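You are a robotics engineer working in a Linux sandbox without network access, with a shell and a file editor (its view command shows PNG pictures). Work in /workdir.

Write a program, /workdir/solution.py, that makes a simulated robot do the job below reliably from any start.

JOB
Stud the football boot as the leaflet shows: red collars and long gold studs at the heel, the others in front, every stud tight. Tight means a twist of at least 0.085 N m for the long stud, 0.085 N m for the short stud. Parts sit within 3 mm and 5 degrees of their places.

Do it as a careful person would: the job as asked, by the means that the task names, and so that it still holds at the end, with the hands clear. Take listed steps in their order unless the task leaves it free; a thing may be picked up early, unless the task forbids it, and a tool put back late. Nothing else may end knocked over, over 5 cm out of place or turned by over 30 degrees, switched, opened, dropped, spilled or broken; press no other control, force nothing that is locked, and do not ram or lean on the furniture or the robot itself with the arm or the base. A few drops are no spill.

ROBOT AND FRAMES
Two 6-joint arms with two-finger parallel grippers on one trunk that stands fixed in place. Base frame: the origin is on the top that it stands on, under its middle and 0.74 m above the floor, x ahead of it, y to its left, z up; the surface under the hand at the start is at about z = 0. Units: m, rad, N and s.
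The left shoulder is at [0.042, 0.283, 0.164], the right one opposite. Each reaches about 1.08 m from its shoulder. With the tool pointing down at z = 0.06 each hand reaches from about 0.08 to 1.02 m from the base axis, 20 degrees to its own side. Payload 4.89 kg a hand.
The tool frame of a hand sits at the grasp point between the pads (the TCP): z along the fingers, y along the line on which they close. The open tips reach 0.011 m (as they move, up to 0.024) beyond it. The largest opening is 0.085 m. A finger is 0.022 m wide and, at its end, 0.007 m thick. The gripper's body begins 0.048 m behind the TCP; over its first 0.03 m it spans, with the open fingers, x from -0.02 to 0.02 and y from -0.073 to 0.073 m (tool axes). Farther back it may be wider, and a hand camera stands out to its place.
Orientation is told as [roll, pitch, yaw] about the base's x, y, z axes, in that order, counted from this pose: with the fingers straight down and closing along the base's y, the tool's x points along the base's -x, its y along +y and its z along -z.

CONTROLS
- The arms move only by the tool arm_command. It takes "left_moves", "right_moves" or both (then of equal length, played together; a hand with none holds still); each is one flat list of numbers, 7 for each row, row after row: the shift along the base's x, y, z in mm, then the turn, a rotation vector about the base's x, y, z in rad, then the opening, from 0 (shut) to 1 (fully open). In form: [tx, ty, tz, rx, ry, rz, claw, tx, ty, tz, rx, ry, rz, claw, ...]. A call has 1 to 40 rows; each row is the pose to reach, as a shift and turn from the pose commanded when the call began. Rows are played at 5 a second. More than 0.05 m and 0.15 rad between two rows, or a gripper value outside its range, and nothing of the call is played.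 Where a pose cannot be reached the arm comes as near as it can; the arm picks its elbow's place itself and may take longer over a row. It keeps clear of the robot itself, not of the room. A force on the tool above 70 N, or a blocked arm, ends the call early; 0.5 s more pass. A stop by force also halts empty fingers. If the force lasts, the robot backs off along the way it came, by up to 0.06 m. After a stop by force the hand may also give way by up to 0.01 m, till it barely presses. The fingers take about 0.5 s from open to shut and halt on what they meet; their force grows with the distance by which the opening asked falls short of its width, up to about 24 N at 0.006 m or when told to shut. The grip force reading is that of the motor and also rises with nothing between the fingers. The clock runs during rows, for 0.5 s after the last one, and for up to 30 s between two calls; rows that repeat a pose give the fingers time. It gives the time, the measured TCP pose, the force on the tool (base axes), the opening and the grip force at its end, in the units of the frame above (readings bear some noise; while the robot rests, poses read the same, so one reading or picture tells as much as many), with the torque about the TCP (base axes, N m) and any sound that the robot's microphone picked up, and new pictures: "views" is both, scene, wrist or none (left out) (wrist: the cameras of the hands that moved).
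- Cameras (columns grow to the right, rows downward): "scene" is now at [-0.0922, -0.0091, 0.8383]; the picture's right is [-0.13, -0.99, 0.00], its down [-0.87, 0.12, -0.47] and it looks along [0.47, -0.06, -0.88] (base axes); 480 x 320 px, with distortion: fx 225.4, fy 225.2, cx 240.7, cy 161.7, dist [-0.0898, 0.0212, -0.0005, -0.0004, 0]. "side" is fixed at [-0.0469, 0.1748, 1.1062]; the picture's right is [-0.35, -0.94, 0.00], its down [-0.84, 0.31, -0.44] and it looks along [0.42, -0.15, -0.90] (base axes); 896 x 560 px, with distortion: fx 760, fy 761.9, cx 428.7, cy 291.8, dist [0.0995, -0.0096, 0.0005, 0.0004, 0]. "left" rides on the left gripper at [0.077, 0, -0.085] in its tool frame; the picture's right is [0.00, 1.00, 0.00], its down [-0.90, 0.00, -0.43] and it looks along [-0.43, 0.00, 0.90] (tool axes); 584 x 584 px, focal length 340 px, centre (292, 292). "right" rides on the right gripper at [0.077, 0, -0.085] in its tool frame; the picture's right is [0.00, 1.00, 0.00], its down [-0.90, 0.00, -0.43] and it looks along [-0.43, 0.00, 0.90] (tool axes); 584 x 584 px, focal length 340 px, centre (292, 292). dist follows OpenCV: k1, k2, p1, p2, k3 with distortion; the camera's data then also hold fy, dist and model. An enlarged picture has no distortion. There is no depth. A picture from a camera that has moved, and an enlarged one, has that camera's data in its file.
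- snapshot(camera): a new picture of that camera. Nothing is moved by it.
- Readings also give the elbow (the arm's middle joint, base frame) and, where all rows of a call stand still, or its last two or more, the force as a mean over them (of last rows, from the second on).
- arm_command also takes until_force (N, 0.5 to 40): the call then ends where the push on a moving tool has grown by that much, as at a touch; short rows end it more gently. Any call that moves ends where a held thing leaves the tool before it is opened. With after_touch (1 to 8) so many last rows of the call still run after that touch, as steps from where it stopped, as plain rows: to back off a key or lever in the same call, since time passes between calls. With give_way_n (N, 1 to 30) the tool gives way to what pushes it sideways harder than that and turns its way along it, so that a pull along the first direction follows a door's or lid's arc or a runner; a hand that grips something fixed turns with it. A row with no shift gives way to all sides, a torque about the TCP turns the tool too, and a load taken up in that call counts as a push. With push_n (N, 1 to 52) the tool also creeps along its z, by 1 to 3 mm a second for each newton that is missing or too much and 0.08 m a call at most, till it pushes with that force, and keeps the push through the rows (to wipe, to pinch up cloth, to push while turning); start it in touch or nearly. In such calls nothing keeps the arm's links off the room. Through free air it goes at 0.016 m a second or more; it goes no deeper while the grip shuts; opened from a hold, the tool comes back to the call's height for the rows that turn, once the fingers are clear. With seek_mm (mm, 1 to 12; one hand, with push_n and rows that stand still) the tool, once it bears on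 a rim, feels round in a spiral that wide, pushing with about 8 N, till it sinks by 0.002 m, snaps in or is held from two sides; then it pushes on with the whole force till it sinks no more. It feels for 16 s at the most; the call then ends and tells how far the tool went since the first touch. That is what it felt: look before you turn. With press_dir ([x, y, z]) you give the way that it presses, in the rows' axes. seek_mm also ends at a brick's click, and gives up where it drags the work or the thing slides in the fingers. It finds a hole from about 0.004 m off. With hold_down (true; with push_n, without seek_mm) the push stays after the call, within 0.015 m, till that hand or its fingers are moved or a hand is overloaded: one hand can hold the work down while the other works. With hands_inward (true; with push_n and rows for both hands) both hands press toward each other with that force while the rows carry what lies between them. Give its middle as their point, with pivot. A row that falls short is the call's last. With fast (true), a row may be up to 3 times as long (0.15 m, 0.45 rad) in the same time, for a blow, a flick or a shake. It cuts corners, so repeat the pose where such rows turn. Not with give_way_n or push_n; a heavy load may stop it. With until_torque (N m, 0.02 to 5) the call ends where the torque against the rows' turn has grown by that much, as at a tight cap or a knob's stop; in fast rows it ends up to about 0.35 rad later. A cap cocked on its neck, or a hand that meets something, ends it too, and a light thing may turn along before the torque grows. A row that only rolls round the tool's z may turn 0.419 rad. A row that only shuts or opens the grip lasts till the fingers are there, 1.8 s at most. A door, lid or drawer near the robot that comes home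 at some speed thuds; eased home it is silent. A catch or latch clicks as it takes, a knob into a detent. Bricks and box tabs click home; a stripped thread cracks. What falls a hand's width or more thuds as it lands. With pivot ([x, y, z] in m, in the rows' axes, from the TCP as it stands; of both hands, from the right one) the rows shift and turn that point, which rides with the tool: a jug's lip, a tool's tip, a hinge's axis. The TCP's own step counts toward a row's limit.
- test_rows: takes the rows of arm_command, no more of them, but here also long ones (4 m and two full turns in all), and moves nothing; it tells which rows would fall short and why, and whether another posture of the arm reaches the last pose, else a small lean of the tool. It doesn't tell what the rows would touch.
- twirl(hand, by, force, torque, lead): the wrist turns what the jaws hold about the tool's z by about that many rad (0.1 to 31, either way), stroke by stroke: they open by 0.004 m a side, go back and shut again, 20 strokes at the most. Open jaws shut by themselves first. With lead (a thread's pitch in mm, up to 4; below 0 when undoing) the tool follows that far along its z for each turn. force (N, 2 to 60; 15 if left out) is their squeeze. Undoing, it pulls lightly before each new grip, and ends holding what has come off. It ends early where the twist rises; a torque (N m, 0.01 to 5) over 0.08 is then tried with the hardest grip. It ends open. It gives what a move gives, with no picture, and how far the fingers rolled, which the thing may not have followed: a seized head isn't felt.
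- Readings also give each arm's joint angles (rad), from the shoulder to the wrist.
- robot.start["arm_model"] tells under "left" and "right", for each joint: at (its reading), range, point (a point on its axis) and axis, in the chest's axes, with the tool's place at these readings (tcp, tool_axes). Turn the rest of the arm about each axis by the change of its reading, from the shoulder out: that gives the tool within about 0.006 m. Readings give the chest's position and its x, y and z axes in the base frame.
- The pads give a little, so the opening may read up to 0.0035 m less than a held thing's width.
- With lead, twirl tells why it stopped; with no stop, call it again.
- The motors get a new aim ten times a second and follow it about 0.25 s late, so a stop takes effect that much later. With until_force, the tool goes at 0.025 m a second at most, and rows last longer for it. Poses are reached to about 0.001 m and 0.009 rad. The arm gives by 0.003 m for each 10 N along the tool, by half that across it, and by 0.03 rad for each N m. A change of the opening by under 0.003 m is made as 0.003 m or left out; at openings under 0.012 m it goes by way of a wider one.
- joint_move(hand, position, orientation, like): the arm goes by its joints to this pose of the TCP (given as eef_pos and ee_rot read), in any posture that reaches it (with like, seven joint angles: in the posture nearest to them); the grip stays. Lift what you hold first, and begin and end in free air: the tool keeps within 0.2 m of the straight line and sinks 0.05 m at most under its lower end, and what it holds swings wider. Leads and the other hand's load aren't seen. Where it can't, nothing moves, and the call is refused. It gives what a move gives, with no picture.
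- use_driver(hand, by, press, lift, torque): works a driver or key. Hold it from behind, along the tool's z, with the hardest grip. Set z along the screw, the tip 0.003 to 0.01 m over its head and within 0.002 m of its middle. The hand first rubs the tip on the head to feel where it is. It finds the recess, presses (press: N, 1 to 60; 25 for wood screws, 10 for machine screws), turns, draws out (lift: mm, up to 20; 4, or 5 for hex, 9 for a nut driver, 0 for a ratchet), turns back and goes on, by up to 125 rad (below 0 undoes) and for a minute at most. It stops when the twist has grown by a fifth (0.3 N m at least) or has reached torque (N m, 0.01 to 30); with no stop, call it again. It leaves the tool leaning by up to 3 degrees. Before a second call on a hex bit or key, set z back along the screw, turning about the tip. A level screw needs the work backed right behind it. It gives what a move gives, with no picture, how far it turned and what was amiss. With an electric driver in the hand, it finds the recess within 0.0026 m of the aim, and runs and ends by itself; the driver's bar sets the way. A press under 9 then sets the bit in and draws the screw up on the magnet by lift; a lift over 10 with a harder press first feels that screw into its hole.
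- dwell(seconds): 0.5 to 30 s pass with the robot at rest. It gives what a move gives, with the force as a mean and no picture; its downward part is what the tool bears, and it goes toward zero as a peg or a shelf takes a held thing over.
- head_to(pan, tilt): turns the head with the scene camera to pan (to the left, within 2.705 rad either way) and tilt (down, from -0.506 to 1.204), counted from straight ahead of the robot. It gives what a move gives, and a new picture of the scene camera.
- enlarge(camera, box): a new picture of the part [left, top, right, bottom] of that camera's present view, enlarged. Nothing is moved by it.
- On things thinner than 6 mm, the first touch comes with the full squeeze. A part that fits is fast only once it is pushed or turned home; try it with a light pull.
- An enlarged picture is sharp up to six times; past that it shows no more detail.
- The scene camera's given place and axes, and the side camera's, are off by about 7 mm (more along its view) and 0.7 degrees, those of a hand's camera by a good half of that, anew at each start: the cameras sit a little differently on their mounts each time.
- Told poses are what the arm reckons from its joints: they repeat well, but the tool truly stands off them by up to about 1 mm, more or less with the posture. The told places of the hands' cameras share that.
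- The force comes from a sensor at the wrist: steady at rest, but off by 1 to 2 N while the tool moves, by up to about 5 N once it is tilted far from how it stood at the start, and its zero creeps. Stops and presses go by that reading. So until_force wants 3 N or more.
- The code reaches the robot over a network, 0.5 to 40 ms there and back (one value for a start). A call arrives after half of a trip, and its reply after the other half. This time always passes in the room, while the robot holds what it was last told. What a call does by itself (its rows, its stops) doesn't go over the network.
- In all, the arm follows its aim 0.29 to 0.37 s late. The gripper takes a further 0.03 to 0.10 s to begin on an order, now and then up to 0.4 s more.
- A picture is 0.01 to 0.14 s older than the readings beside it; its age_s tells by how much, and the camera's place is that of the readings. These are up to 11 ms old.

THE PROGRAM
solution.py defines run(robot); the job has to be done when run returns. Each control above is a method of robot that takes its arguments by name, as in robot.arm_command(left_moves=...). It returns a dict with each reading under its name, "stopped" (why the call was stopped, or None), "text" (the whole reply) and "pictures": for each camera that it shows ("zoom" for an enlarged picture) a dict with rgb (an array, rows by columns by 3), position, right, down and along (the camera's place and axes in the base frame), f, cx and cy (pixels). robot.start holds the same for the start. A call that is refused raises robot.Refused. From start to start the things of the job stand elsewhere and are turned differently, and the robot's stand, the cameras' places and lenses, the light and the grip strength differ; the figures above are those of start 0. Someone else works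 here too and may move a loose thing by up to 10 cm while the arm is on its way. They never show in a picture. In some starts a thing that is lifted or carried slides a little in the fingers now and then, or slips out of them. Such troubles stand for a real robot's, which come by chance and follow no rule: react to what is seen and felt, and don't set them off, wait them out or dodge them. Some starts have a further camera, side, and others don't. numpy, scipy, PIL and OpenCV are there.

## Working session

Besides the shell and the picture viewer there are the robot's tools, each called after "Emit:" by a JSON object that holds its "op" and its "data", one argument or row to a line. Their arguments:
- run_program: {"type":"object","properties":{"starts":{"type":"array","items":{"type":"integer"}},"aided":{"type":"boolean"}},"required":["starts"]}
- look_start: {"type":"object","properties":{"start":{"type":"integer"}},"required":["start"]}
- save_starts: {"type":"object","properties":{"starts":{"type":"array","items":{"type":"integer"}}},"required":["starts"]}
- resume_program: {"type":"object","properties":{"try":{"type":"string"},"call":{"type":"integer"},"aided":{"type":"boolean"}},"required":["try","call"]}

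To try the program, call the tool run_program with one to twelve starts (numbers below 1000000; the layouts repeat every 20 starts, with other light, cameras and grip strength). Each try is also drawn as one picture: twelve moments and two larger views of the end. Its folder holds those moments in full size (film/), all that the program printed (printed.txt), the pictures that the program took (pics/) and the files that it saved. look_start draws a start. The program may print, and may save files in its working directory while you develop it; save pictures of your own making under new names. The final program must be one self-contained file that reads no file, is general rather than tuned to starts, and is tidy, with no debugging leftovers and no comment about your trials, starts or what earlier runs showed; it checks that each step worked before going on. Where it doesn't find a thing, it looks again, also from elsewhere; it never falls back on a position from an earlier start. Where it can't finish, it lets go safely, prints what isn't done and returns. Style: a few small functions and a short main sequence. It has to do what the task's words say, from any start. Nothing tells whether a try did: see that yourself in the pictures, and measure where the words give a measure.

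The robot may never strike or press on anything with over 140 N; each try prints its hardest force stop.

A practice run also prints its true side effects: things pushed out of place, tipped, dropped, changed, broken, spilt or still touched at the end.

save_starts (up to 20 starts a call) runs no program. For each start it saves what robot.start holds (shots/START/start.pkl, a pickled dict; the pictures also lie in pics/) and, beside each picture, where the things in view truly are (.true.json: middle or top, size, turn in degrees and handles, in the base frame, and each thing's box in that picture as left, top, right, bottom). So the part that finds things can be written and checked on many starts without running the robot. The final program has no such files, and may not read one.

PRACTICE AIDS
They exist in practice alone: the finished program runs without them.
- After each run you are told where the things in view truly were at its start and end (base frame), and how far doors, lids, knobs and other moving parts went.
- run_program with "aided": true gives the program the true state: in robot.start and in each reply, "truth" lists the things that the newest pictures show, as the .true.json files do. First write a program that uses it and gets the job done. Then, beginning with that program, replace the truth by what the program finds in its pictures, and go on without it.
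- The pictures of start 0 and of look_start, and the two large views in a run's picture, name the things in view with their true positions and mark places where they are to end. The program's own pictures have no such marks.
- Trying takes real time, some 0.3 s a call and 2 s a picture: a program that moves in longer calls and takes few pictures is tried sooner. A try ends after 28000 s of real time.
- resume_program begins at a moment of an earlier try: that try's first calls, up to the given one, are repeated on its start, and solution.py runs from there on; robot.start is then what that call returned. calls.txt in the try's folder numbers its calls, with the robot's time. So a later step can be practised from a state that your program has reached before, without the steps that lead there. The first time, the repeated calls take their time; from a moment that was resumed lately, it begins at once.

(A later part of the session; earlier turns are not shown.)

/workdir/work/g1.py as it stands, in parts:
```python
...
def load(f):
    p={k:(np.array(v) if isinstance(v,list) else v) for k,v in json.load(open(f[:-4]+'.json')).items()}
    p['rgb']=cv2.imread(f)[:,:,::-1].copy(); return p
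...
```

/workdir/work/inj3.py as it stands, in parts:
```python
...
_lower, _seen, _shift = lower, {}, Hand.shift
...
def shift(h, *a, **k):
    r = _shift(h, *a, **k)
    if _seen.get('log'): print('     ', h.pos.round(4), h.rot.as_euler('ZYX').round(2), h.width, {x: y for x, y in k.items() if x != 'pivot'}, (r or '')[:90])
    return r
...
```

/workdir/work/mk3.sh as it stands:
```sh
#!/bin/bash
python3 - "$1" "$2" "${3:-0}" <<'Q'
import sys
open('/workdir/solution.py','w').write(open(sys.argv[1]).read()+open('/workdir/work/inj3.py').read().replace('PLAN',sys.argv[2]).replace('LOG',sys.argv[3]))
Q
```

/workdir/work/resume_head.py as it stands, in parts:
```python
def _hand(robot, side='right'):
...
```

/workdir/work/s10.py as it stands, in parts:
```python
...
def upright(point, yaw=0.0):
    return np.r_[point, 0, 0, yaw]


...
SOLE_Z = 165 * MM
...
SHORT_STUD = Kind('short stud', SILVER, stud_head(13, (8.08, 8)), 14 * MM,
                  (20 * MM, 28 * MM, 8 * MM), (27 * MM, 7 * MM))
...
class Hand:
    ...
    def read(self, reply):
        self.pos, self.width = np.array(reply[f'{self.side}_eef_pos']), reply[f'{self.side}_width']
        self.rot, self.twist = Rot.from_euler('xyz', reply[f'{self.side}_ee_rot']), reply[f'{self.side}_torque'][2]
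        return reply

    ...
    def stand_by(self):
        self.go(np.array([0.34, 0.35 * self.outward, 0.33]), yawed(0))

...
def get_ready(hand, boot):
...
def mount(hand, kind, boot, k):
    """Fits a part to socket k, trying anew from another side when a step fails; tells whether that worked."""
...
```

View /workdir/runs/055_start5/film.png

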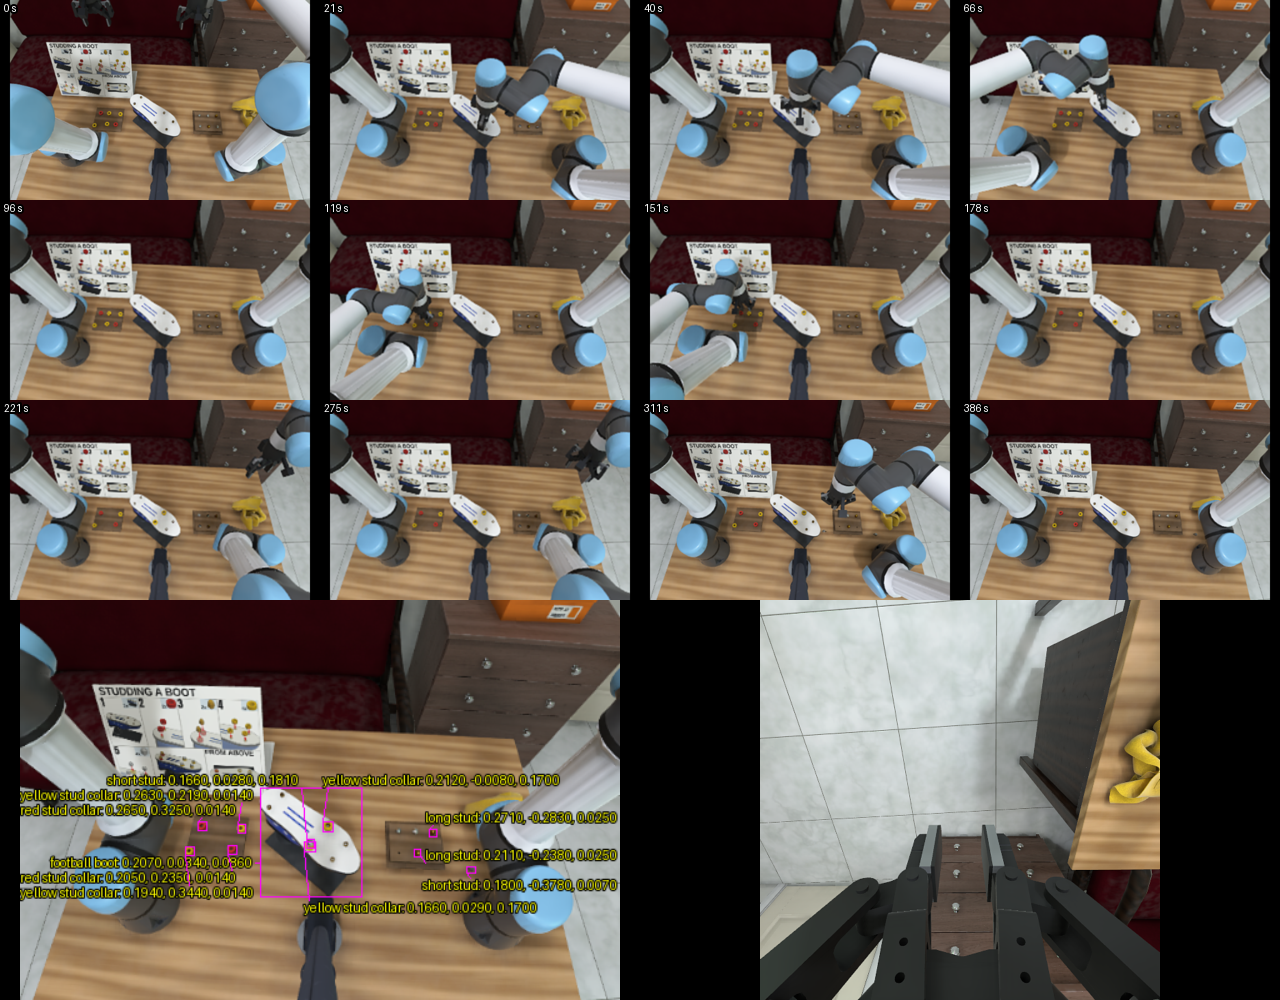

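```bash
cd /workdir; awk '{ $1=""; $2=""; $3=""; print }' runs/055_start5/calls.txt | sort | uniq -c | sort -rn | head -20; sed -n 140,215p runs/055_start5/calls.txt | cut -c1-200 | tr '\n' ';'; ls runs/055_start5/pics | tr '\n' ' '
```

```text
    174    arm_command
     57    snapshot
     25    enlarge
     15    test_rows
      1    head_to
140 212.3 s enlarge;141 214.5 s arm_command;142 214.6 s snapshot;143 216.1 s arm_command;144 216.2 s snapshot;145 218.4 s arm_command;146 218.4 s snapshot;147 218.6 s enlarge;148 221.4 s test_rows;149 222.4 s arm_command;150 224.5 s arm_command;151 224.5 s snapshot;152 226.1 s arm_command;153 226.1 s snapshot;154 228.3 s arm_command;155 228.3 s snapshot;156 230.9 s arm_command;157 231.0 s snapshot;158 233.8 s arm_command;159 233.8 s snapshot;160 236.2 s arm_command;161 236.2 s snapshot;162 237.4 s arm_command;163 240.0 s arm_command;164 240.1 s snapshot;165 240.2 s enlarge;166 240.2 s enlarge;167 242.4 s arm_command;168 242.5 s snapshot;169 244.1 s arm_command;170 244.1 s snapshot;171 246.3 s arm_command;172 246.3 s snapshot;173 248.9 s arm_command;174 249.0 s snapshot;175 251.8 s arm_command;176 251.8 s snapshot;177 254.2 s arm_command;178 254.2 s snapshot;179 255.4 s arm_command;180 258.4 s arm_command;181 258.4 s snapshot;182 260.0 s arm_command;183 260.1 s snapshot;184 262.2 s arm_command;185 262.3 s snapshot;186 262.5 s enlarge;187 264.9 s test_rows;188 265.9 s arm_command;189 268.9 s arm_command;190 268.9 s snapshot;191 271.2 s arm_command;192 271.2 s snapshot;193 272.8 s arm_command;194 272.9 s snapshot;195 275.0 s arm_command;196 275.1 s snapshot;197 277.6 s arm_command;198 277.7 s snapshot;199 280.5 s arm_command;200 280.5 s snapshot;201 282.9 s arm_command;202 282.9 s snapshot;203 284.1 s arm_command;204 287.1 s arm_command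;205 287.2 s snapshot;206 287.4 s enlarge;207 287.6 s test_rows;208 289.2 s arm_command;209 296.7 s arm_command;210 296.8 s enlarge;211 297.9 s arm_command;212 299.6 s arm_command;213 300.6 s arm_command;214 300.7 s enlarge;215 302.0 s arm_command;000_left.json 000_left.png 000_right.json 000_right.png 000_scene.json 000_scene.png 000_side.json 000_side.png 001_left.json 001_left.png 002_right.json 002_right.png 003_scene.json 003_scene.png 012_right.json 012_right.png 016_right.json 016_right.png 020_right.json 020_right.png 023_right.json 023_right.png 027_right.json 027_right.png 031_right.json 031_right.png 040_left.json 040_left.png 044_left.json 044_left.png 048_left.json 048_left.png 051_left.json 051_left.png 055_left.json 055_left.png 059_left.json 059_left.png 073_left.json 073_left.png 074_zoom.json 074_zoom.png 081_zoom.json 081_zoom.png 085_zoom.json 085_zoom.png 093_zoom.json 093_zoom.png 101_zoom.json 101_zoom.png 105_left.json 105_left.png 106_zoom.json 106_zoom.png 111_zoom.json 111_zoom.png 115_zoom.json 115_zoom.png 123_zoom.json 123_zoom.png 130_zoom.json 130_zoom.png 137_right.json 137_right.png 138_zoom.json 138_zoom.png 144_zoom.json 144_zoom.png 148_zoom.json 148_zoom.png 152_scene.json 152_scene.png 153_right.json 153_right.png 159_right.json 159_right.png 160_scene.json 160_scene.png 161_right.json 161_right.png 164_right.json 164_right.png 165_zoom.json 165_zoom.png 167_right.json 167_right.png 169_right.json 169_right.png 171_right.json 171_right.png 172_zoom.json 172_zoom.png 177_right.json 177_right.png 179_right.json 179_right.png 181_right.json 181_right.png 183_right.json 183_right.png 186_right.json 186_right.png 188_right.json 188_right.png 191_right.json 191_right.png 192_zoom.json 192_zoom.png 193_zoom.json 193_zoom.png 195_right.json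 195_right.png 197_right.json 197_right.png 200_right.json 200_right.png 202_right.json 202_right.png 204_right.json 204_right.png 206_right.json 206_right.png 209_right.json 209_right.png 212_right.json 212_right.png 214_right.json 214_right.png 215_zoom.json 215_zoom.png 219_right.json 219_right.png 221_right.json 221_right.png 223_right.json 223_right.png 226_right.json 226_right.png 228_right.json 228_right.png 230_right.json 230_right.png 232_right.json 232_right.png 235_right.json 235_right.png 236_zoom.json 236_zoom.png 241_zoom.json 241_zoom.png 245_zoom.json 245_zoom.png 249_scene.json 249_scene.png 250_right.json 250_right.png 256_right.json 256_right.png 257_scene.json 257_scene.png 258_right.json 258_right.png 261_right.json 261_right.png 262_zoom.json 262_zoom.png 264_right.json 264_right.png 265_zoom.json 265_zoom.png 273_zoom.json 273_zoom.png 297_zoom.json 297_zoom.png 
```

```bash
cd /workdir; python3 - <<'Q'
s=open('work/inj3.py').read()
s=s.replace("""    r = _shift(h, *a, **k)
""","""    p0, r0 = h.pos.copy(), h.rot.as_euler('ZYX')
    r = _shift(h, *a, **k)
    if r and ('70' in r or 'block' in r or 'above' in r):
        import traceback
        print('  STOP', r[:150], 'from', p0.round(3), r0.round(2), 'to', h.pos.round(3), h.rot.as_euler('ZYX').round(2), 'by', np.round(a[0], 3) if a else None, k, [f.name for f in traceback.extract_stack()][-6:-1])
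""")
open('work/inj3.py','w').write(s)
Q
work/mk3.sh work/s10.py "(2,3), {('short stud',2):('way',-0.3,0),('short stud',3):('way',0.3,0)}" 1
```

```text
(no output)
```

Emit:
{"op": "run_program", "data": {
  "starts": [5],
  "aided": true
}}

```text
start 5: the program ran to its end; ended at 665 s after 410 calls; force stops 0; side effects: none; picture: runs/056_start5/film.png
truly, at the start (base frame, m): football boot middle [0.208, 0.033, 0.086], turned -128.0 degrees; red stud collar middle [0.265, 0.325, 0.014], turned -90.0 degrees; red stud collar middle [0.205, 0.235, 0.014], turned -90.0 degrees; yellow stud collar middle [0.194, 0.344, 0.014], turned -47.0 degrees; yellow stud collar middle [0.205, 0.28, 0.014], turned -90.0 degrees; yellow stud collar middle [0.265, 0.28, 0.014], turned -90.0 degrees; yellow stud collar middle [0.263, 0.219, 0.014], turned -94.0 degrees; long stud middle [0.211, -0.238, 0.025], turned -90.0 degrees; long stud middle [0.271, -0.283, 0.025], turned -90.0 degrees; short stud middle [0.211, -0.193, 0.023], turned -90.0 degrees; short stud middle [0.271, -0.193, 0.023], turned -90.0 degrees; short stud middle [0.271, -0.238, 0.023], turned -90.0 degrees; short stud middle [0.211, -0.283, 0.023], turned -90.0 degrees; boot leaflet middle [0.464, 0.374, 0.133], turned -90.0 degrees
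truly, at the end (base frame, m): football boot middle [0.208, 0.033, 0.086], turned -128.0 degrees; red stud collar middle [0.265, 0.325, 0.014], turned -90.0 degrees; red stud collar middle [0.205, 0.235, 0.014], turned -90.0 degrees; yellow stud collar middle [0.194, 0.344, 0.014], turned -47.0 degrees; yellow stud collar middle [0.213, -0.009, 0.17], turned -136.0 degrees; yellow stud collar middle [0.168, 0.027, 0.17], turned -167.0 degrees; yellow stud collar middle [0.263, 0.219, 0.014], turned -94.0 degrees; long stud middle [0.21, -0.237, 0.025], turned -121.0 degrees; long stud middle [0.271, -0.283, 0.025], turned -90.0 degrees; short stud middle [0.211, -0.193, 0.023], turned -90.0 degrees; short stud middle [0.271, -0.193, 0.023], turned -90.0 degrees; short stud middle [0.271, -0.238, 0.023], turned -90.0 degrees; short stud middle [0.206, -0.253, 0.031], turned 146.0 degrees
-0.103] 0.94
      [ 0.2052 -0.2522  0.0733] [-0.08  0.16 -0.  ] 0.024 {} 
      [ 0.2054 -0.2517  0.0624] [-0.08  0.16 -0.  ] 0.024 {'until_force': 3} stopped in row 1 (right hand): the force on the tool changed by as much as was asked; the 
short stud for socket 4: the fingers came down on something
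      [ 0.2054 -0.2527  0.2593] [-0.08  0.16  0.  ] 0.024 {} 
      [0.2295 0.0333 0.3605] [-0.8 -0.   0. ] 0.0853 {'opening': 0.085} 
      [ 0.3297 -0.2164  0.2996] [-0.8  0.  -0. ] 0.0853 {'opening': 0.085} 
   m [ 0.206 -0.255  0.02 ] [ 0.206 -0.254  0.02   0.     0.    -0.073] 1.0
      [ 0.2055 -0.2548  0.2606] [-1.12 -0.16  0.  ] 0.024 {'opening': 0.024} 
      [ 0.2026 -0.2484  0.0943] [-1.12 -0.16  0.  ] 0.024 {'until_force': 10} 
   m [ 0.206 -0.254  0.02 ] [ 0.209 -0.256  0.02   0.     0.     0.961] 0.74
      [ 0.208  -0.255   0.0651] [-1.13 -0.16  0.  ] 0.024 {} 
      [ 0.2089 -0.255   0.0453] [-1.13 -0.16  0.  ] 0.024 {'until_force': 3} stopped in row 2 (right hand): the force on the tool changed by as much as was asked; the 
      [ 0.2074 -0.2551  0.0463] [-1.13 -0.16  0.  ] 0.024 {} 
      [ 0.2075 -0.2552  0.0465] [-1.13 -0.16  0.  ] 0.0136 {'opening': 0} 
      [ 0.2071 -0.2553  0.0663] [-1.13 -0.16  0.  ] 0.0136 {'step': 0.01} 
      [ 0.2076 -0.2558  0.2597] [-1.13 -0.16  0.  ] 0.0136 {} 
      [0.2094 0.034  0.2597] [-1.13 -0.16  0.  ] 0.0136 {} 
      [0.1587 0.0241 0.2473] [ 0.25 -0.16  0.  ] 0.0136 {} 
      [0.1668 0.0271 0.2148] [ 0.25 -0.16 -0.  ] 0.0136 {} 
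      [0.1668 0.0272 0.2005] [ 0.25 -0.16 -0.  ] 0.0136 {'until_force': 3} stopped in row 2 (right hand): the force on the tool changed by as much as was asked; the 
      [0.1681 0.0284 0.2003] [-1.85 -0.16 -0.  ] 0.0136 {'turn': array([-0. , -0. , -2.1]), 'push_n': 5, 'press_dir': [0, 0, -1]} 
      [0.1681 0.0281 0.2035] [-1.85 -0.16 -0.  ] 0.0136 {'step': 0.001, 'until_force': 3} 
short stud for socket 4: its thread did not catch
      [0.1682 0.0279 0.2605] [-1.85 -0.16 -0.  ] 0.0136 {} 
      [ 0.2081 -0.2551  0.2595] [-1.12 -0.16 -0.  ] 0.0136 {} 
      [ 0.2071 -0.2551  0.0671] [-1.12 -0.16 -0.  ] 0.0136 {'until_force': 10} 
      [ 0.2079 -0.2553  0.0466] [-1.12 -0.16 -0.  ] 0.0136 {'until_force': 3} stopped in row 2 (right hand): the force on the tool changed by as much as was asked; the 
      [ 0.2069 -0.2553  0.0467] [-1.12 -0.16  0.  ] 0.0236 {'opening': 0.024} 
      [ 0.2065 -0.2554  0.2593] [-1.12 -0.16  0.  ] 0.0236 {} 
Not done: the short stud for socket 4.
```

```bash
cd /workdir; cp work/s9.py solution.py; grep -n "DROP\|STOP\|socket\|   m " runs/056_start5/printed.txt | cut -c1-240 | head -70
```

```text
1:yellow collar for socket 3: it is not between the fingers
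2:DROP ('short stud', 2) ('way', -0.3, 0) at [ 0.212 -0.378  0.254] [([0.215, -0.409, 0.011], 180, 155.0)]
3:short stud for socket 3: it slipped out
7:   m [ 0.217 -0.403  0.02 ] [ 0.215 -0.408  0.008  0.     0.     0.096] 0.69
10:   m [ 0.215 -0.408  0.008] [ 0.214 -0.409  0.008  0.     0.     0.114] 0.9
23:short stud for socket 3: its thread did not catch
31:   m [ 0.217 -0.4    0.02 ] [ 0.215 -0.407  0.008  0.     0.     0.103] 1.0
34:   m [ 0.215 -0.407  0.008] [ 0.215 -0.408  0.008  0.     0.     0.133] 0.9
47:short stud for socket 3: its thread did not catch
55:short stud for socket 3: its thread did not catch
63:   m [ 0.217 -0.401  0.02 ] [ 0.216 -0.407  0.008  0.     0.     0.1  ] 1.0
66:   m [ 0.216 -0.407  0.008] [ 0.215 -0.408  0.008  0.     0.     0.13 ] 0.86
79:short stud for socket 3: its thread did not catch
87:short stud for socket 3: its thread did not catch
94:Not done: the short stud for socket 3.
95:DROP ('short stud', 3) ('way', 0.3, 0) at [ 0.214 -0.276  0.215] [([0.206, -0.254, 0.031], 180, 145.0)]
96:short stud for socket 4: it slipped out
100:   m [ 0.206 -0.255  0.02 ] [ 0.206 -0.254  0.02   0.     0.    -0.085] 1.0
103:   m [ 0.206 -0.254  0.02 ] [ 0.206 -0.255  0.028  0.     0.     0.936] 1.0
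116:short stud for socket 4: its thread did not catch
124:   m [ 0.207 -0.257  0.02 ] [ 0.206 -0.256  0.02   0.     0.    -0.079] 1.0
127:   m [ 0.206 -0.256  0.02 ] [ 0.206 -0.254  0.028  0.     0.    -0.11 ] 0.96
130:short stud for socket 4: the fingers came down on something
134:   m [ 0.206 -0.255  0.02 ] [ 0.206 -0.254  0.02   0.     0.    -0.085] 1.0
137:   m [ 0.206 -0.254  0.02 ] [ 0.207 -0.255  0.028  0.     0.    -0.11 ] 0.94
150:short stud for socket 4: its thread did not catch
158:   m [ 0.206 -0.254  0.02 ] [ 0.206 -0.254  0.02   0.     0.    -0.081] 1.0
161:   m [ 0.206 -0.254  0.02 ] [ 0.206 -0.253  0.028  0.     0.    -0.103] 0.94
164:short stud for socket 4: the fingers came down on something
168:   m [ 0.206 -0.255  0.02 ] [ 0.206 -0.254  0.02   0.     0.    -0.073] 1.0
171:   m [ 0.206 -0.254  0.02 ] [ 0.209 -0.256  0.02   0.     0.     0.961] 0.74
184:short stud for socket 4: its thread did not catch
191:Not done: the short stud for socket 4.
```

```bash
cd /workdir; awk 'NR>1{printf "%s:%s:%.1f ", $1, substr($4,1,4), $2-p} {p=$2}' runs/055_start5/calls.txt | fold -w 200; echo; cat runs/055_start5/calls.txt | grep -v "arm_command$\|snapshot$\|enlarge$\|test_rows$" | head; ls runs/055_start5/film; grep -c . runs/055_start5/calls.txt
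```

```text
2:snap:0.0 3:head:1.1 4:arm_:2.7 5:arm_:1.8 6:arm_:3.8 7:arm_:2.4 8:arm_:3.0 9:arm_:1.1 10:snap:0.0 11:arm_:3.9 12:arm_:1.0 13:snap:0.0 14:arm_:4.9 15:arm_:1.1 16:snap:0.0 17:arm_:1.8 18:arm_:1.0 19:s
nap:0.1 20:arm_:4.9 21:arm_:1.0 22:snap:0.0 23:arm_:3.2 24:arm_:1.0 25:snap:0.0 26:arm_:1.7 27:arm_:2.8 28:arm_:3.8 29:arm_:3.8 30:arm_:2.6 31:arm_:1.0 32:snap:0.0 33:arm_:3.9 34:arm_:1.0 35:snap:0.0 
36:arm_:5.0 37:arm_:1.0 38:snap:0.0 39:arm_:1.8 40:arm_:1.0 41:snap:0.1 42:arm_:4.9 43:arm_:1.0 44:snap:0.0 45:arm_:3.1 46:arm_:1.0 47:snap:0.1 48:arm_:1.6 49:arm_:2.8 50:arm_:3.8 51:arm_:1.0 52:arm_:
3.8 53:arm_:3.8 54:arm_:1.0 55:arm_:3.9 56:arm_:3.9 57:arm_:4.0 58:snap:0.1 59:enla:0.2 60:test:0.1 61:test:0.1 62:arm_:1.6 63:arm_:7.9 64:enla:0.0 65:arm_:1.1 66:arm_:1.8 67:arm_:1.0 68:enla:0.0 69:a
rm_:1.3 70:arm_:1.2 71:arm_:2.0 72:arm_:2.2 73:test:0.0 74:arm_:1.6 75:enla:0.1 76:arm_:1.3 77:arm_:1.3 78:arm_:1.0 79:arm_:1.2 80:arm_:1.0 81:arm_:1.0 82:enla:0.1 83:arm_:1.0 84:arm_:2.5 85:snap:0.0 
86:enla:0.2 87:test:0.2 88:arm_:1.2 89:arm_:7.9 90:enla:0.0 91:arm_:1.1 92:arm_:1.8 93:arm_:1.0 94:enla:0.0 95:arm_:1.3 96:arm_:1.2 97:arm_:2.0 98:arm_:2.2 99:test:0.0 100:arm_:1.0 101:enla:0.1 102:ar
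m_:1.0 103:arm_:1.6 104:arm_:1.2 105:arm_:1.0 106:arm_:1.1 107:enla:0.0 108:arm_:1.1 109:arm_:1.2 110:arm_:2.8 111:arm_:3.8 112:arm_:4.4 113:snap:0.0 114:enla:0.2 115:test:0.3 116:test:0.0 117:arm_:2.
4 118:arm_:7.5 119:enla:0.0 120:arm_:1.2 121:arm_:1.7 122:arm_:1.0 123:enla:0.1 124:arm_:1.2 125:arm_:1.3 126:arm_:1.8 127:snap:0.0 128:snap:0.0 129:arm_:2.5 130:arm_:1.2 131:arm_:1.0 132:arm_:1.4 133
:arm_:1.0 134:snap:0.0 135:snap:0.1 136:snap:0.0 137:arm_:1.1 138:arm_:3.0 139:snap:0.0 140:enla:0.1 141:arm_:2.2 142:snap:0.1 143:arm_:1.5 144:snap:0.1 145:arm_:2.2 146:snap:0.0 147:enla:0.2 148:test
:2.8 149:arm_:1.0 150:arm_:2.1 151:snap:0.0 152:arm_:1.6 153:snap:0.0 154:arm_:2.2 155:snap:0.0 156:arm_:2.6 157:snap:0.1 158:arm_:2.8 159:snap:0.0 160:arm_:2.4 161:snap:0.0 162:arm_:1.2 163:arm_:2.6 
164:snap:0.1 165:enla:0.1 166:enla:0.0 167:arm_:2.2 168:snap:0.1 169:arm_:1.6 170:snap:0.0 171:arm_:2.2 172:snap:0.0 173:arm_:2.6 174:snap:0.1 175:arm_:2.8 176:snap:0.0 177:arm_:2.4 178:snap:0.0 179:a
rm_:1.2 180:arm_:3.0 181:snap:0.0 182:arm_:1.6 183:snap:0.1 184:arm_:2.1 185:snap:0.1 186:enla:0.2 187:test:2.4 188:arm_:1.0 189:arm_:3.0 190:snap:0.0 191:arm_:2.3 192:snap:0.0 193:arm_:1.6 194:snap:0
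.1 195:arm_:2.1 196:snap:0.1 197:arm_:2.5 198:snap:0.1 199:arm_:2.8 200:snap:0.0 201:arm_:2.4 202:snap:0.0 203:arm_:1.2 204:arm_:3.0 205:snap:0.1 206:enla:0.2 207:test:0.2 208:arm_:1.6 209:arm_:7.5 21
0:enla:0.1 211:arm_:1.1 212:arm_:1.7 213:arm_:1.0 214:enla:0.1 215:arm_:1.3 216:arm_:1.2 217:arm_:1.8 218:snap:0.0 219:snap:0.1 220:arm_:1.2 221:arm_:1.2 222:arm_:1.0 223:arm_:1.2 224:arm_:1.0 225:sna
p:0.1 226:snap:0.0 227:snap:0.1 228:arm_:1.0 229:arm_:1.8 230:snap:0.0 231:enla:0.1 232:arm_:2.3 233:snap:0.0 234:enla:0.2 235:test:3.1 236:test:0.0 237:test:0.0 238:test:0.1 239:arm_:2.6 240:arm_:8.3
 241:enla:0.0 242:arm_:4.2 243:arm_:1.7 244:arm_:1.0 245:arm_:1.2 246:arm_:1.2 247:arm_:2.0 248:arm_:3.0 249:arm_:2.4 250:arm_:1.8 251:arm_:1.2 252:arm_:1.0 253:arm_:2.4 254:arm_:1.8 255:arm_:1.0 256:
arm_:1.2 257:arm_:1.2 258:arm_:1.2 259:arm_:4.0 260:arm_:1.0 261:test:0.1 262:arm_:3.4 263:enla:0.0 264:arm_:1.3 265:arm_:1.3 266:arm_:2.6 267:arm_:1.2 268:arm_:1.2 269:arm_:1.2 270:arm_:1.2 271:arm_:
3.2 272:arm_:4.0 
3 1.2 s head_to
00_0s.png
01_21s.png
02_40s.png
03_66s.png
04_96s.png
05_119s.png
06_151s.png
07_178s.png
08_221s.png
09_275s.png
10_311s.png
11_386s.png
272
```

```bash
cd /workdir; cat work/resume_head.py; cat work/probe6.py | head -40; python3 -c "
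import json
for n in ('261_right','262_zoom','264_right','265_zoom','273_zoom','297_zoom'):
    d=json.load(open(f'runs/055_start5/pics/{n}.json')); print(n, {k:d[k] for k in d if k in ('position','along','t','age_s')})
"
```

```text
def _hand(robot, side='right'):
    fake = dict(robot.start)
    if 'arm_model' not in fake:
        fake['arm_model'] = {s: {'point': [[0.042, y, 0]]} for s, y in (('left', .283), ('right', -.283))}
    class R:
        start = fake
        def __getattr__(s, n): return getattr(robot, n)
    return Hand(R(), side)
import numpy as np
def run(robot):
    def truth():
        o = []
        for it in robot.snapshot(camera='right')['truth']:
            m = it['centre']
            if abs(m[0]-0.228)<0.005 and abs(m[1]-0.049)<0.005:
                o.append((it['yaw'], m[2], it['tilt']))
        return o
    def mv(rz, c, n=2, dz=0):
        rows = [[0,0,dz,0,0,rz*min(1,(i+1)/max(1,n-1)),c] for i in range(n)]
        return robot.arm_command(right_moves=sum(rows, []))
    print(truth())
    back = 0
    for dz in (1.5, 1.0, -1.0, -0.5, -0.5, -0.5):
        r = mv(back, 0.26, dz=dz)
        mv(0, 0)
        o = [mv(-0.03, 0) for j in range(4)]
        print(r['right_eef_pos'][2], [r['right_torque'][2] for r in o], o[-1]['right_width'], o[-1]['right_force'][2], truth())
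        mv(0, 0.26); back = 0.12
261_right {'position': [0.1583, 0.0037, 0.4448], 'along': [0.3929, 0.1691, -0.9039], 'age_s': 0.052}
262_zoom {'position': [0.1583, 0.0036, 0.4448], 'along': [0.3929, 0.1694, -0.9039], 'age_s': 0.052}
264_right {'position': [0.2583, -0.2464, 0.3849], 'along': [0.3926, 0.1707, -0.9037], 'age_s': 0.051}
265_zoom {'position': [0.2584, -0.2474, 0.3847], 'along': [0.3928, 0.1701, -0.9037], 'age_s': 0.039}
273_zoom {'position': [0.1785, -0.2193, 0.1378], 'along': [0.045, 0.6317, -0.7739], 'age_s': 0.046}
297_zoom {'position': [0.3216, -0.0652, 0.2521], 'along': [-0.7918, 0.4734, -0.386], 'age_s': 0.034}
```

```bash
cd /workdir; cat work/s10.py work/resume_head.py > solution.py; cat >> solution.py <<'Q'

_shift = Hand.shift
def shift(h, *a, **k):
    r = _shift(h, *a, **k)
    print('     ', h.pos.round(4), h.rot.as_euler('ZYX').round(2), h.width, h.force, {x: y for x, y in k.items() if x not in ('pivot', 'turn')}, (r or '')[:80])
    return r
Hand.shift = shift
_read = Hand.read
def read(h, reply):
    h.force = reply[f'{h.side}_force']
    return _read(h, reply)
Hand.read = read
def screw_down(hand, socket):
    print('started'); return False
def run(robot):
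    hand = _hand(robot)
    boot = upright([0.207, 0.034, SOLE_Z], np.radians(-128))
    hand.shift(opening=0.085)
    get_ready(hand, boot)
    print('ready')
    hand.stand_by()
    mount(hand, SHORT_STUD, boot, 3)
Q
```

```text
(no output)
```

Emit:
{"op": "resume_program", "data": {
  "try": "055_start5",
  "call": 228,
  "aided": true
}}

```text
start 5: the program ran to its end; ended at 381 s after 46 calls; force stops 0; side effects: none; picture: runs/057_start5/film.png
truly, at the start (base frame, m): football boot middle [0.208, 0.033, 0.086], turned -128.0 degrees; red stud collar middle [0.265, 0.325, 0.014], turned -90.0 degrees; red stud collar middle [0.205, 0.235, 0.014], turned -90.0 degrees; yellow stud collar middle [0.194, 0.344, 0.014], turned -47.0 degrees; yellow stud collar middle [0.205, 0.28, 0.014], turned -90.0 degrees; yellow stud collar middle [0.265, 0.28, 0.014], turned -90.0 degrees; yellow stud collar middle [0.263, 0.219, 0.014], turned -94.0 degrees; long stud middle [0.211, -0.238, 0.025], turned -90.0 degrees; long stud middle [0.271, -0.283, 0.025], turned -90.0 degrees; short stud middle [0.211, -0.193, 0.023], turned -90.0 degrees; short stud middle [0.271, -0.193, 0.023], turned -90.0 degrees; short stud middle [0.271, -0.238, 0.023], turned -90.0 degrees; short stud middle [0.211, -0.283, 0.023], turned -90.0 degrees; boot leaflet middle [0.464, 0.374, 0.133], turned -90.0 degrees
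truly, at the end (base frame, m): football boot middle [0.208, 0.033, 0.086], turned -128.0 degrees; red stud collar middle [0.265, 0.325, 0.014], turned -90.0 degrees; red stud collar middle [0.205, 0.235, 0.014], turned -90.0 degrees; yellow stud collar middle [0.194, 0.344, 0.014], turned -46.0 degrees; yellow stud collar middle [0.213, -0.008, 0.17], turned -61.0 degrees; yellow stud collar middle [0.167, 0.027, 0.17], turned -90.0 degrees; yellow stud collar middle [0.263, 0.219, 0.014], turned -94.0 degrees; long stud middle [0.211, -0.238, 0.025], turned -90.0 degrees; long stud middle [0.271, -0.283, 0.025], turned -90.0 degrees; short stud middle [0.187, -0.117, 0.007], turned 175.0 degrees; short stud middle [0.167, 0.027, 0.181], turned -150.0 degrees; short stud middle [0.271, -0.238, 0.023], turned -90.0 degrees; short stud middle [0.18, -0.378, 0.007], turned -7.0 degrees; collar board middle [0.235, 0.28, 0.005], turned -90.0 degrees; stud board middle [0.241, -0.238, 0.01], turned -90.0 degrees
.3] {} 
      [ 0.1751 -0.0127  0.2251] [1.3 0.  0. ] 0.0853 [0.3, -0.6, 0.3] {} 
      [0.2538 0.0966 0.225 ] [-1.29  0.   -0.  ] 0.0853 [0.1, -0.3, 0.5] {} 
      [0.2537 0.0965 0.225 ] [-1.29  0.   -0.  ] 0.0853 [0.0, -0.7, 0.4] {} 
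      [ 0.1745 -0.0136  0.2248] [-1.3   0.    0.01] 0.0853 [0.4, 0.0, 0.3] {} 
      [ 0.1746 -0.0134  0.2247] [-1.3  -0.    0.01] 0.0853 [0.5, 0.0, 0.4] {} 
      [0.2424 0.08   0.2499] [ 1.3  0.  -0. ] 0.0853 [0.0, -0.9, 0.0] {} 
      [0.2424 0.08   0.2499] [ 1.3   0.   -0.01] 0.0853 [0.1, -0.7, 0.1] {} 
      [0.1895 0.0069 0.2404] [0.   0.   0.01] 0.0853 [0.1, 0.3, 0.1] {} 
      [0.1896 0.007  0.2404] [0.   0.   0.01] 0.0853 [0.0, 0.4, -0.3] {} 
ready
      [ 0.34   -0.35    0.3301] [-0.  0.  0.] 0.0853 [0.7, -0.3, 0.3] {} 
      [ 0.3296 -0.216   0.2995] [-0.  0. -0.] 0.0853 [0.0, 0.2, 0.9] {'opening': 0.085} 
      [ 0.2717 -0.1936  0.2606] [0. 0. 0.] 0.024 [0.4, -0.3, 0.3] {'opening': 0.024} 
      [ 0.2722 -0.1932  0.0934] [0. 0. 0.] 0.024 [0.3, 0.1, 0.3] {'until_force': 10} 
      [ 0.2718 -0.1927  0.0633] [-0.01 -0.   -0.  ] 0.024 [-0.6, 0.0, 1.0] {} 
      [ 0.272  -0.1924  0.044 ] [-0.01 -0.   -0.  ] 0.024 [0.4, 0.4, 1.5] {'until_force': 3} stopped in row 2 (right hand): the force on the tool changed by as much as was a
      [ 0.2719 -0.1927  0.0448] [-0.01 -0.   -0.  ] 0.024 [-0.2, 0.3, 0.5] {} 
      [ 0.272  -0.1926  0.0448] [-0.01 -0.   -0.  ] 0.014 [0.3, -0.2, 0.3] {'opening': 0} 
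      [ 0.2715 -0.1928  0.0649] [-0.01 -0.   -0.  ] 0.014 [0.1, -0.7, 0.0] {'step': 0.01} 
      [ 0.2713 -0.1929  0.2601] [-0.01 -0.   -0.  ] 0.014 [-0.4, 0.0, -0.1] {} 
      [0.2093 0.0335 0.2597] [-0.01 -0.   -0.  ] 0.014 [0.0, -0.5, -0.3] {} 
      [0.167  0.0276 0.2449] [1.05 0.   0.  ] 0.014 [0.2, -0.4, 0.5] {} 
      [0.1669 0.0272 0.2137] [1.05 0.   0.  ] 0.014 [0.7, -0.6, 1.0] {} 
      [0.1675 0.0277 0.2032] [1.05 0.   0.  ] 0.014 [0.3, -0.3, 1.7] {'until_force': 3} stopped in row 1 (right hand): the force on the tool changed by as much as was a
      [0.1673 0.0268 0.2028] [-1.05 -0.    0.  ] 0.014 [-1.1, -1.6, 6.2] {'push_n': 5, 'press_dir': [0, 0, -1]} 
      [0.1673 0.0268 0.2028] [-1.04 -0.    0.  ] 0.014 [-0.3, -0.5, 0.3] {'step': 0.001, 'until_force': 3} stopped in row 5 (right hand): the force on the tool changed by as much as was a
      [0.1673 0.0268 0.2028] [-1.04 -0.    0.  ] 0.0236 [-0.2, -0.6, 0.7] {'opening': 0.024} 
started
      [0.1673 0.0267 0.2601] [-1.04 -0.    0.  ] 0.0236 [0.4, -0.1, -0.2] {}
```

```bash
cd /workdir; cat >> solution.py <<'Q'
_measure = measure
def measure(hand, kind, point):
    if np.linalg.norm(point[:2] - (0.187, -0.117)) > 0.025: return None
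    return _measure(hand, kind, point)
Q
```

```text
(no output)
```

Emit:
{"op": "resume_program", "data": {
  "try": "055_start5",
  "call": 228,
  "aided": true
}}

```text
start 5: the program ran to its end; ended at 410 s after 60 calls; force stops 0; side effects: none; picture: runs/058_start5/film.png
truly, at the start (base frame, m): football boot middle [0.208, 0.033, 0.086], turned -128.0 degrees; red stud collar middle [0.265, 0.325, 0.014], turned -90.0 degrees; red stud collar middle [0.205, 0.235, 0.014], turned -90.0 degrees; yellow stud collar middle [0.194, 0.344, 0.014], turned -47.0 degrees; yellow stud collar middle [0.205, 0.28, 0.014], turned -90.0 degrees; yellow stud collar middle [0.265, 0.28, 0.014], turned -90.0 degrees; yellow stud collar middle [0.263, 0.219, 0.014], turned -94.0 degrees; long stud middle [0.211, -0.238, 0.025], turned -90.0 degrees; long stud middle [0.271, -0.283, 0.025], turned -90.0 degrees; short stud middle [0.211, -0.193, 0.023], turned -90.0 degrees; short stud middle [0.271, -0.193, 0.023], turned -90.0 degrees; short stud middle [0.271, -0.238, 0.023], turned -90.0 degrees; short stud middle [0.211, -0.283, 0.023], turned -90.0 degrees; boot leaflet middle [0.464, 0.374, 0.133], turned -90.0 degrees
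truly, at the end (base frame, m): football boot middle [0.208, 0.033, 0.086], turned -128.0 degrees; red stud collar middle [0.265, 0.325, 0.014], turned -90.0 degrees; red stud collar middle [0.205, 0.235, 0.014], turned -90.0 degrees; yellow stud collar middle [0.194, 0.344, 0.014], turned -46.0 degrees; yellow stud collar middle [0.213, -0.008, 0.17], turned -61.0 degrees; yellow stud collar middle [0.167, 0.027, 0.17], turned -90.0 degrees; yellow stud collar middle [0.263, 0.219, 0.014], turned -94.0 degrees; long stud middle [0.211, -0.238, 0.025], turned -90.0 degrees; long stud middle [0.271, -0.283, 0.025], turned -90.0 degrees; short stud middle [0.167, 0.027, 0.181], turned 141.0 degrees; short stud middle [0.271, -0.193, 0.023], turned -90.0 degrees; short stud middle [0.271, -0.238, 0.023], turned -90.0 degrees; short stud middle [0.18, -0.378, 0.007], turned -7.0 degrees; stud board middle [0.241, -0.238, 0.01], turned -90.0 degrees; collar board middle [0.235, 0.28, 0.005], turned -90.0 degrees
 0.2, 1.1] {'until_force': 3} stopped in row 2 (right hand): the force on the tool changed by as much as was a
      [ 0.1871 -0.1142  0.0268] [ 1.5  -0.24  0.  ] 0.024 [0.7, -0.1, -0.3] {} 
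      [ 0.1872 -0.1142  0.0268] [ 1.5  -0.24  0.  ] 0.0159 [0.3, 0.1, -0.2] {'opening': 0} 
      [ 0.1872 -0.114   0.0467] [ 1.5  -0.24  0.  ] 0.0159 [0.2, -0.5, 0.5] {'step': 0.01} 
      [ 0.1874 -0.114   0.2604] [ 1.5  -0.24  0.  ] 0.0159 [0.3, 0.1, -0.1] {} 
      [0.2263 0.0572 0.2595] [-0.   -0.24  0.  ] 0.0159 [-0.6, -0.5, 0.2] {} 
      [0.2301 0.0506 0.212 ] [-1.07 -0.24  0.  ] 0.0159 [-0.5, -0.1, 0.9] {} 
      [0.23   0.0505 0.1915] [-1.07 -0.24  0.  ] 0.0159 [-0.2, 0.1, 1.9] {'until_force': 3} stopped in row 2 (right hand): the force on the tool changed by as much as was a
      [0.23   0.0505 0.1915] [-1.07 -0.24  0.  ] 0.0244 [-0.4, -0.4, 0.8] {'opening': 0.024} 
      [0.2301 0.0505 0.211 ] [-1.07 -0.24  0.  ] 0.0244 [-0.8, 0.4, 0.6] {} 
      [0.2362 0.0399 0.2091] [-1.07  0.85 -0.  ] 0.0244 [0.8, -1.2, 0.4] {} 
      [0.2361 0.0402 0.1891] [-1.07  0.85 -0.  ] 0.0244 [0.6, -0.9, 1.4] {'until_force': 3} stopped in row 2 (right hand): the force on the tool changed by as much as was a
      [0.2361 0.0402 0.1903] [-1.07  0.85 -0.  ] 0.0244 [1.4, -0.9, 0.5] {} 
      [0.2361 0.0402 0.1903] [-1.07  0.85 -0.  ] 0.0159 [1.3, -1.1, 0.3] {'opening': 0} 
      [0.2361 0.0402 0.2107] [-1.07  0.85 -0.  ] 0.0159 [1.2, -1.0, -0.5] {'step': 0.01} 
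      [0.2359 0.0401 0.26  ] [-1.07  0.85 -0.  ] 0.0159 [0.7, -1.4, -0.2] {} 
      [0.2361 0.0401 0.26  ] [ 1.05  0.   -0.  ] 0.0159 [1.0, -0.1, 0.0] {} 
      [0.2089 0.0335 0.2595] [1.05 0.   0.  ] 0.0159 [0.0, -0.1, 0.3] {} 
      [ 0.2242 -0.0071  0.2397] [ 2.6  -0.72 -0.  ] 0.0159 [1.1, -1.1, -0.2] {} 
      [0.1831 0.0175 0.2079] [ 2.6  -0.72 -0.  ] 0.0159 [0.6, -0.6, -0.1] {} 
      [0.1826 0.0179 0.196 ] [ 2.6  -0.72 -0.  ] 0.0159 [0.2, -1.8, 1.0] {'until_force': 3} stopped in row 1 (right hand): the force on the tool changed by as much as was a
      [0.164  0.0098 0.1959] [ 1.4  -0.73 -0.  ] 0.0159 [-0.3, 3.8, 4.8] {'push_n': 5, 'press_dir': [0, 0, -1]} 
      [0.164  0.0098 0.196 ] [ 1.4  -0.72 -0.  ] 0.0159 [0.5, 1.8, 0.3] {'step': 0.001, 'until_force': 3} stopped in row 4 (right hand): the force on the tool changed by as much as was a
      [0.1643 0.0088 0.196 ] [ 1.4  -0.72 -0.01] 0.0244 [-0.2, 0.1, 0.9] {'opening': 0.024} 
started
      [0.1642 0.0086 0.2606] [ 1.4  -0.72 -0.01] 0.0244 [0.3, -0.5, 0.4] {}
```

```bash
cd /workdir; sed -n '/ready/,$p' runs/058_start5/printed.txt | cut -c1-200
```

```text
ready
      [ 0.3399 -0.3508  0.3309] [-0.  0. -0.] 0.0853 [0.0, -0.8, 0.6] {} 
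      [ 0.3299 -0.2163  0.2995] [ 0.01 -0.   -0.  ] 0.0853 [0.0, -1.2, 0.2] {'opening': 0.085} 
      [ 0.1879 -0.1146  0.2604] [ 1.5  -0.24 -0.  ] 0.024 [0.6, -0.2, 0.0] {'opening': 0.024} 
      [ 0.1866 -0.1271  0.0738] [ 1.5  -0.24  0.  ] 0.024 [0.5, -0.7, 0.5] {'until_force': 10} 
      [ 0.1869 -0.1144  0.0455] [ 1.5  -0.24  0.  ] 0.024 [0.1, -0.4, 0.7] {} 
      [ 0.1871 -0.1141  0.026 ] [ 1.5  -0.24  0.  ] 0.024 [0.3, 0.2, 1.1] {'until_force': 3} stopped in row 2 (right hand): the force on the tool changed by as much as was a
      [ 0.1871 -0.1142  0.0268] [ 1.5  -0.24  0.  ] 0.024 [0.7, -0.1, -0.3] {} 
      [ 0.1872 -0.1142  0.0268] [ 1.5  -0.24  0.  ] 0.0159 [0.3, 0.1, -0.2] {'opening': 0} 
      [ 0.1872 -0.114   0.0467] [ 1.5  -0.24  0.  ] 0.0159 [0.2, -0.5, 0.5] {'step': 0.01} 
      [ 0.1874 -0.114   0.2604] [ 1.5  -0.24  0.  ] 0.0159 [0.3, 0.1, -0.1] {} 
      [0.2263 0.0572 0.2595] [-0.   -0.24  0.  ] 0.0159 [-0.6, -0.5, 0.2] {} 
      [0.2301 0.0506 0.212 ] [-1.07 -0.24  0.  ] 0.0159 [-0.5, -0.1, 0.9] {} 
      [0.23   0.0505 0.1915] [-1.07 -0.24  0.  ] 0.0159 [-0.2, 0.1, 1.9] {'until_force': 3} stopped in row 2 (right hand): the force on the tool changed by as much as was a
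      [0.23   0.0505 0.1915] [-1.07 -0.24  0.  ] 0.0244 [-0.4, -0.4, 0.8] {'opening': 0.024} 
      [0.2301 0.0505 0.211 ] [-1.07 -0.24  0.  ] 0.0244 [-0.8, 0.4, 0.6] {} 
      [0.2362 0.0399 0.2091] [-1.07  0.85 -0.  ] 0.0244 [0.8, -1.2, 0.4] {} 
      [0.2361 0.0402 0.1891] [-1.07  0.85 -0.  ] 0.0244 [0.6, -0.9, 1.4] {'until_force': 3} stopped in row 2 (right hand): the force on the tool changed by as much as was a
      [0.2361 0.0402 0.1903] [-1.07  0.85 -0.  ] 0.0244 [1.4, -0.9, 0.5] {} 
      [0.2361 0.0402 0.1903] [-1.07  0.85 -0.  ] 0.0159 [1.3, -1.1, 0.3] {'opening': 0} 
      [0.2361 0.0402 0.2107] [-1.07  0.85 -0.  ] 0.0159 [1.2, -1.0, -0.5] {'step': 0.01} 
      [0.2359 0.0401 0.26  ] [-1.07  0.85 -0.  ] 0.0159 [0.7, -1.4, -0.2] {} 
      [0.2361 0.0401 0.26  ] [ 1.05  0.   -0.  ] 0.0159 [1.0, -0.1, 0.0] {} 
      [0.2089 0.0335 0.2595] [1.05 0.   0.  ] 0.0159 [0.0, -0.1, 0.3] {} 
      [ 0.2242 -0.0071  0.2397] [ 2.6  -0.72 -0.  ] 0.0159 [1.1, -1.1, -0.2] {} 
      [0.1831 0.0175 0.2079] [ 2.6  -0.72 -0.  ] 0.0159 [0.6, -0.6, -0.1] {} 
      [0.1826 0.0179 0.196 ] [ 2.6  -0.72 -0.  ] 0.0159 [0.2, -1.8, 1.0] {'until_force': 3} stopped in row 1 (right hand): the force on the tool changed by as much as was a
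      [0.164  0.0098 0.1959] [ 1.4  -0.73 -0.  ] 0.0159 [-0.3, 3.8, 4.8] {'push_n': 5, 'press_dir': [0, 0, -1]} 
      [0.164  0.0098 0.196 ] [ 1.4  -0.72 -0.  ] 0.0159 [0.5, 1.8, 0.3] {'step': 0.001, 'until_force': 3} stopped in row 4 (right hand): the force on the tool changed by as much as was a
      [0.1643 0.0088 0.196 ] [ 1.4  -0.72 -0.01] 0.0244 [-0.2, 0.1, 0.9] {'opening': 0.024} 
started
      [0.1642 0.0086 0.2606] [ 1.4  -0.72 -0.01] 0.0244 [0.3, -0.5, 0.4] {} 
```

```bash
cd /workdir; cp solution.py work/probe7.py; cat > solution.py <<'Q'
def run(robot):
    print(robot.start.get('stopped'), robot.start.get('right_eef_pos'))
Q
```

```text
(no output)
```

Emit:
{"op": "resume_program", "data": {
  "try": "055_start5",
  "call": 271
}}

```text
start 5: the program ran to its end; ended at 382 s after 0 calls; force stops 1, the hardest at 70 N; side effects: none; picture: runs/059_start5/film.png
truly, at the start (base frame, m): football boot middle [0.208, 0.033, 0.086], turned -128.0 degrees; red stud collar middle [0.265, 0.325, 0.014], turned -90.0 degrees; red stud collar middle [0.205, 0.235, 0.014], turned -90.0 degrees; yellow stud collar middle [0.194, 0.344, 0.014], turned -47.0 degrees; yellow stud collar middle [0.205, 0.28, 0.014], turned -90.0 degrees; yellow stud collar middle [0.265, 0.28, 0.014], turned -90.0 degrees; yellow stud collar middle [0.263, 0.219, 0.014], turned -94.0 degrees; long stud middle [0.211, -0.238, 0.025], turned -90.0 degrees; long stud middle [0.271, -0.283, 0.025], turned -90.0 degrees; short stud middle [0.211, -0.193, 0.023], turned -90.0 degrees; short stud middle [0.271, -0.193, 0.023], turned -90.0 degrees; short stud middle [0.271, -0.238, 0.023], turned -90.0 degrees; short stud middle [0.211, -0.283, 0.023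], turned -90.0 degrees; boot leaflet middle [0.464, 0.374, 0.133], turned -90.0 degrees
truly, at the end (base frame, m): football boot middle [0.208, 0.033, 0.086], turned -128.0 degrees; red stud collar middle [0.265, 0.325, 0.014], turned -90.0 degrees; red stud collar middle [0.205, 0.235, 0.014], turned -90.0 degrees; yellow stud collar middle [0.194, 0.344, 0.014], turned -46.0 degrees; yellow stud collar middle [0.213, -0.008, 0.17], turned -61.0 degrees; yellow stud collar middle [0.167, 0.027, 0.17], turned -90.0 degrees; yellow stud collar middle [0.263, 0.219, 0.014], turned -94.0 degrees; long stud middle [0.211, -0.238, 0.025], turned -90.0 degrees; long stud middle [0.271, -0.283, 0.025], turned -90.0 degrees; short stud middle [0.167, 0.027, 0.181], turned 142.0 degrees; short stud middle [0.271, -0.193, 0.023], turned -90.0 degrees; short stud middle [0.271, -0.238, 0.023], turned -90.0 degrees; short stud middle [0.18, -0.378, 0.007], turned -7.0 degrees; yellow duster middle [0.321, -0.478, 0.022], its own corners [[0.292, -0.524, 0.001], [0.206, -0.465, 0.001], [0.358, -0.506, 0.052], [0.38, -0.561, 0.001]], 20% lying open; stud board middle [0.241, -0.238, 0.01], turned -90.0 degrees
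None [0.3392, -0.3496, 0.3287]
```

```bash
cd /workdir; cp work/s9.py solution.py
```

```text
(no output)
```

```bash
cd /workdir; cat > solution.py <<'Q'
def run(robot):
    print(robot.start.get('stopped'), robot.start.get('right_eef_pos'), robot.start.get('right_ee_rot'), robot.start.get('right_joint angles'), robot.start.get('right_force'))
Q
```

```text
(no output)
```

Emit:
{"op": "resume_program", "data": {
  "try": "055_start5",
  "call": 259
}}

```text
start 5: the program ran to its end; ended at 364 s after 0 calls; force stops 1, the hardest at 70 N; side effects: footy stud2 is still touched; picture: runs/060_start5/film.png
truly, at the start (base frame, m): football boot middle [0.208, 0.033, 0.086], turned -128.0 degrees; red stud collar middle [0.265, 0.325, 0.014], turned -90.0 degrees; red stud collar middle [0.205, 0.235, 0.014], turned -90.0 degrees; yellow stud collar middle [0.194, 0.344, 0.014], turned -47.0 degrees; yellow stud collar middle [0.205, 0.28, 0.014], turned -90.0 degrees; yellow stud collar middle [0.265, 0.28, 0.014], turned -90.0 degrees; yellow stud collar middle [0.263, 0.219, 0.014], turned -94.0 degrees; long stud middle [0.211, -0.238, 0.025], turned -90.0 degrees; long stud middle [0.271, -0.283, 0.025], turned -90.0 degrees; short stud middle [0.211, -0.193, 0.023], turned -90.0 degrees; short stud middle [0.271, -0.193, 0.023], turned -90.0 degrees; short stud middle [0.271, -0.238, 0.023], turned -90.0 degrees; short stud middle [0.211, -0.283, 0.023], turned -90.0 degrees; boot leaflet middle [0.464, 0.374, 0.133], turned -90.0 degrees
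truly, at the end (base frame, m): football boot middle [0.208, 0.033, 0.086], turned -128.0 degrees; red stud collar middle [0.265, 0.325, 0.014], turned -90.0 degrees; red stud collar middle [0.205, 0.235, 0.014], turned -90.0 degrees; yellow stud collar middle [0.194, 0.344, 0.014], turned -46.0 degrees; yellow stud collar middle [0.213, -0.008, 0.17], turned -61.0 degrees; yellow stud collar middle [0.167, 0.027, 0.17], turned -90.0 degrees; yellow stud collar middle [0.263, 0.219, 0.014], turned -94.0 degrees; long stud middle [0.211, -0.238, 0.025], turned -90.0 degrees; long stud middle [0.271, -0.283, 0.025], turned -90.0 degrees; short stud middle [0.238, 0.041, 0.235], turned 126.0 degrees; short stud middle [0.271, -0.193, 0.023], turned -90.0 degrees; short stud middle [0.271, -0.238, 0.023], turned -90.0 degrees; short stud middle [0.18, -0.378, 0.007], turned -7.0 degrees; collar board middle [0.235, 0.28, 0.005], turned -90.0 degrees; stud board middle [0.241, -0.238, 0.01], turned -90.0 degrees; boot leaflet middle [0.464, 0.374, 0.133], turned -90.0 degrees
None [0.2374, 0.0397, 0.2601] [-0.004, 0.003, 1.044] [0.929, -0.016, 0.0, 1.81, 1.789, 1.576, -0.115] [0.3, -0.4, 0.1]
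```

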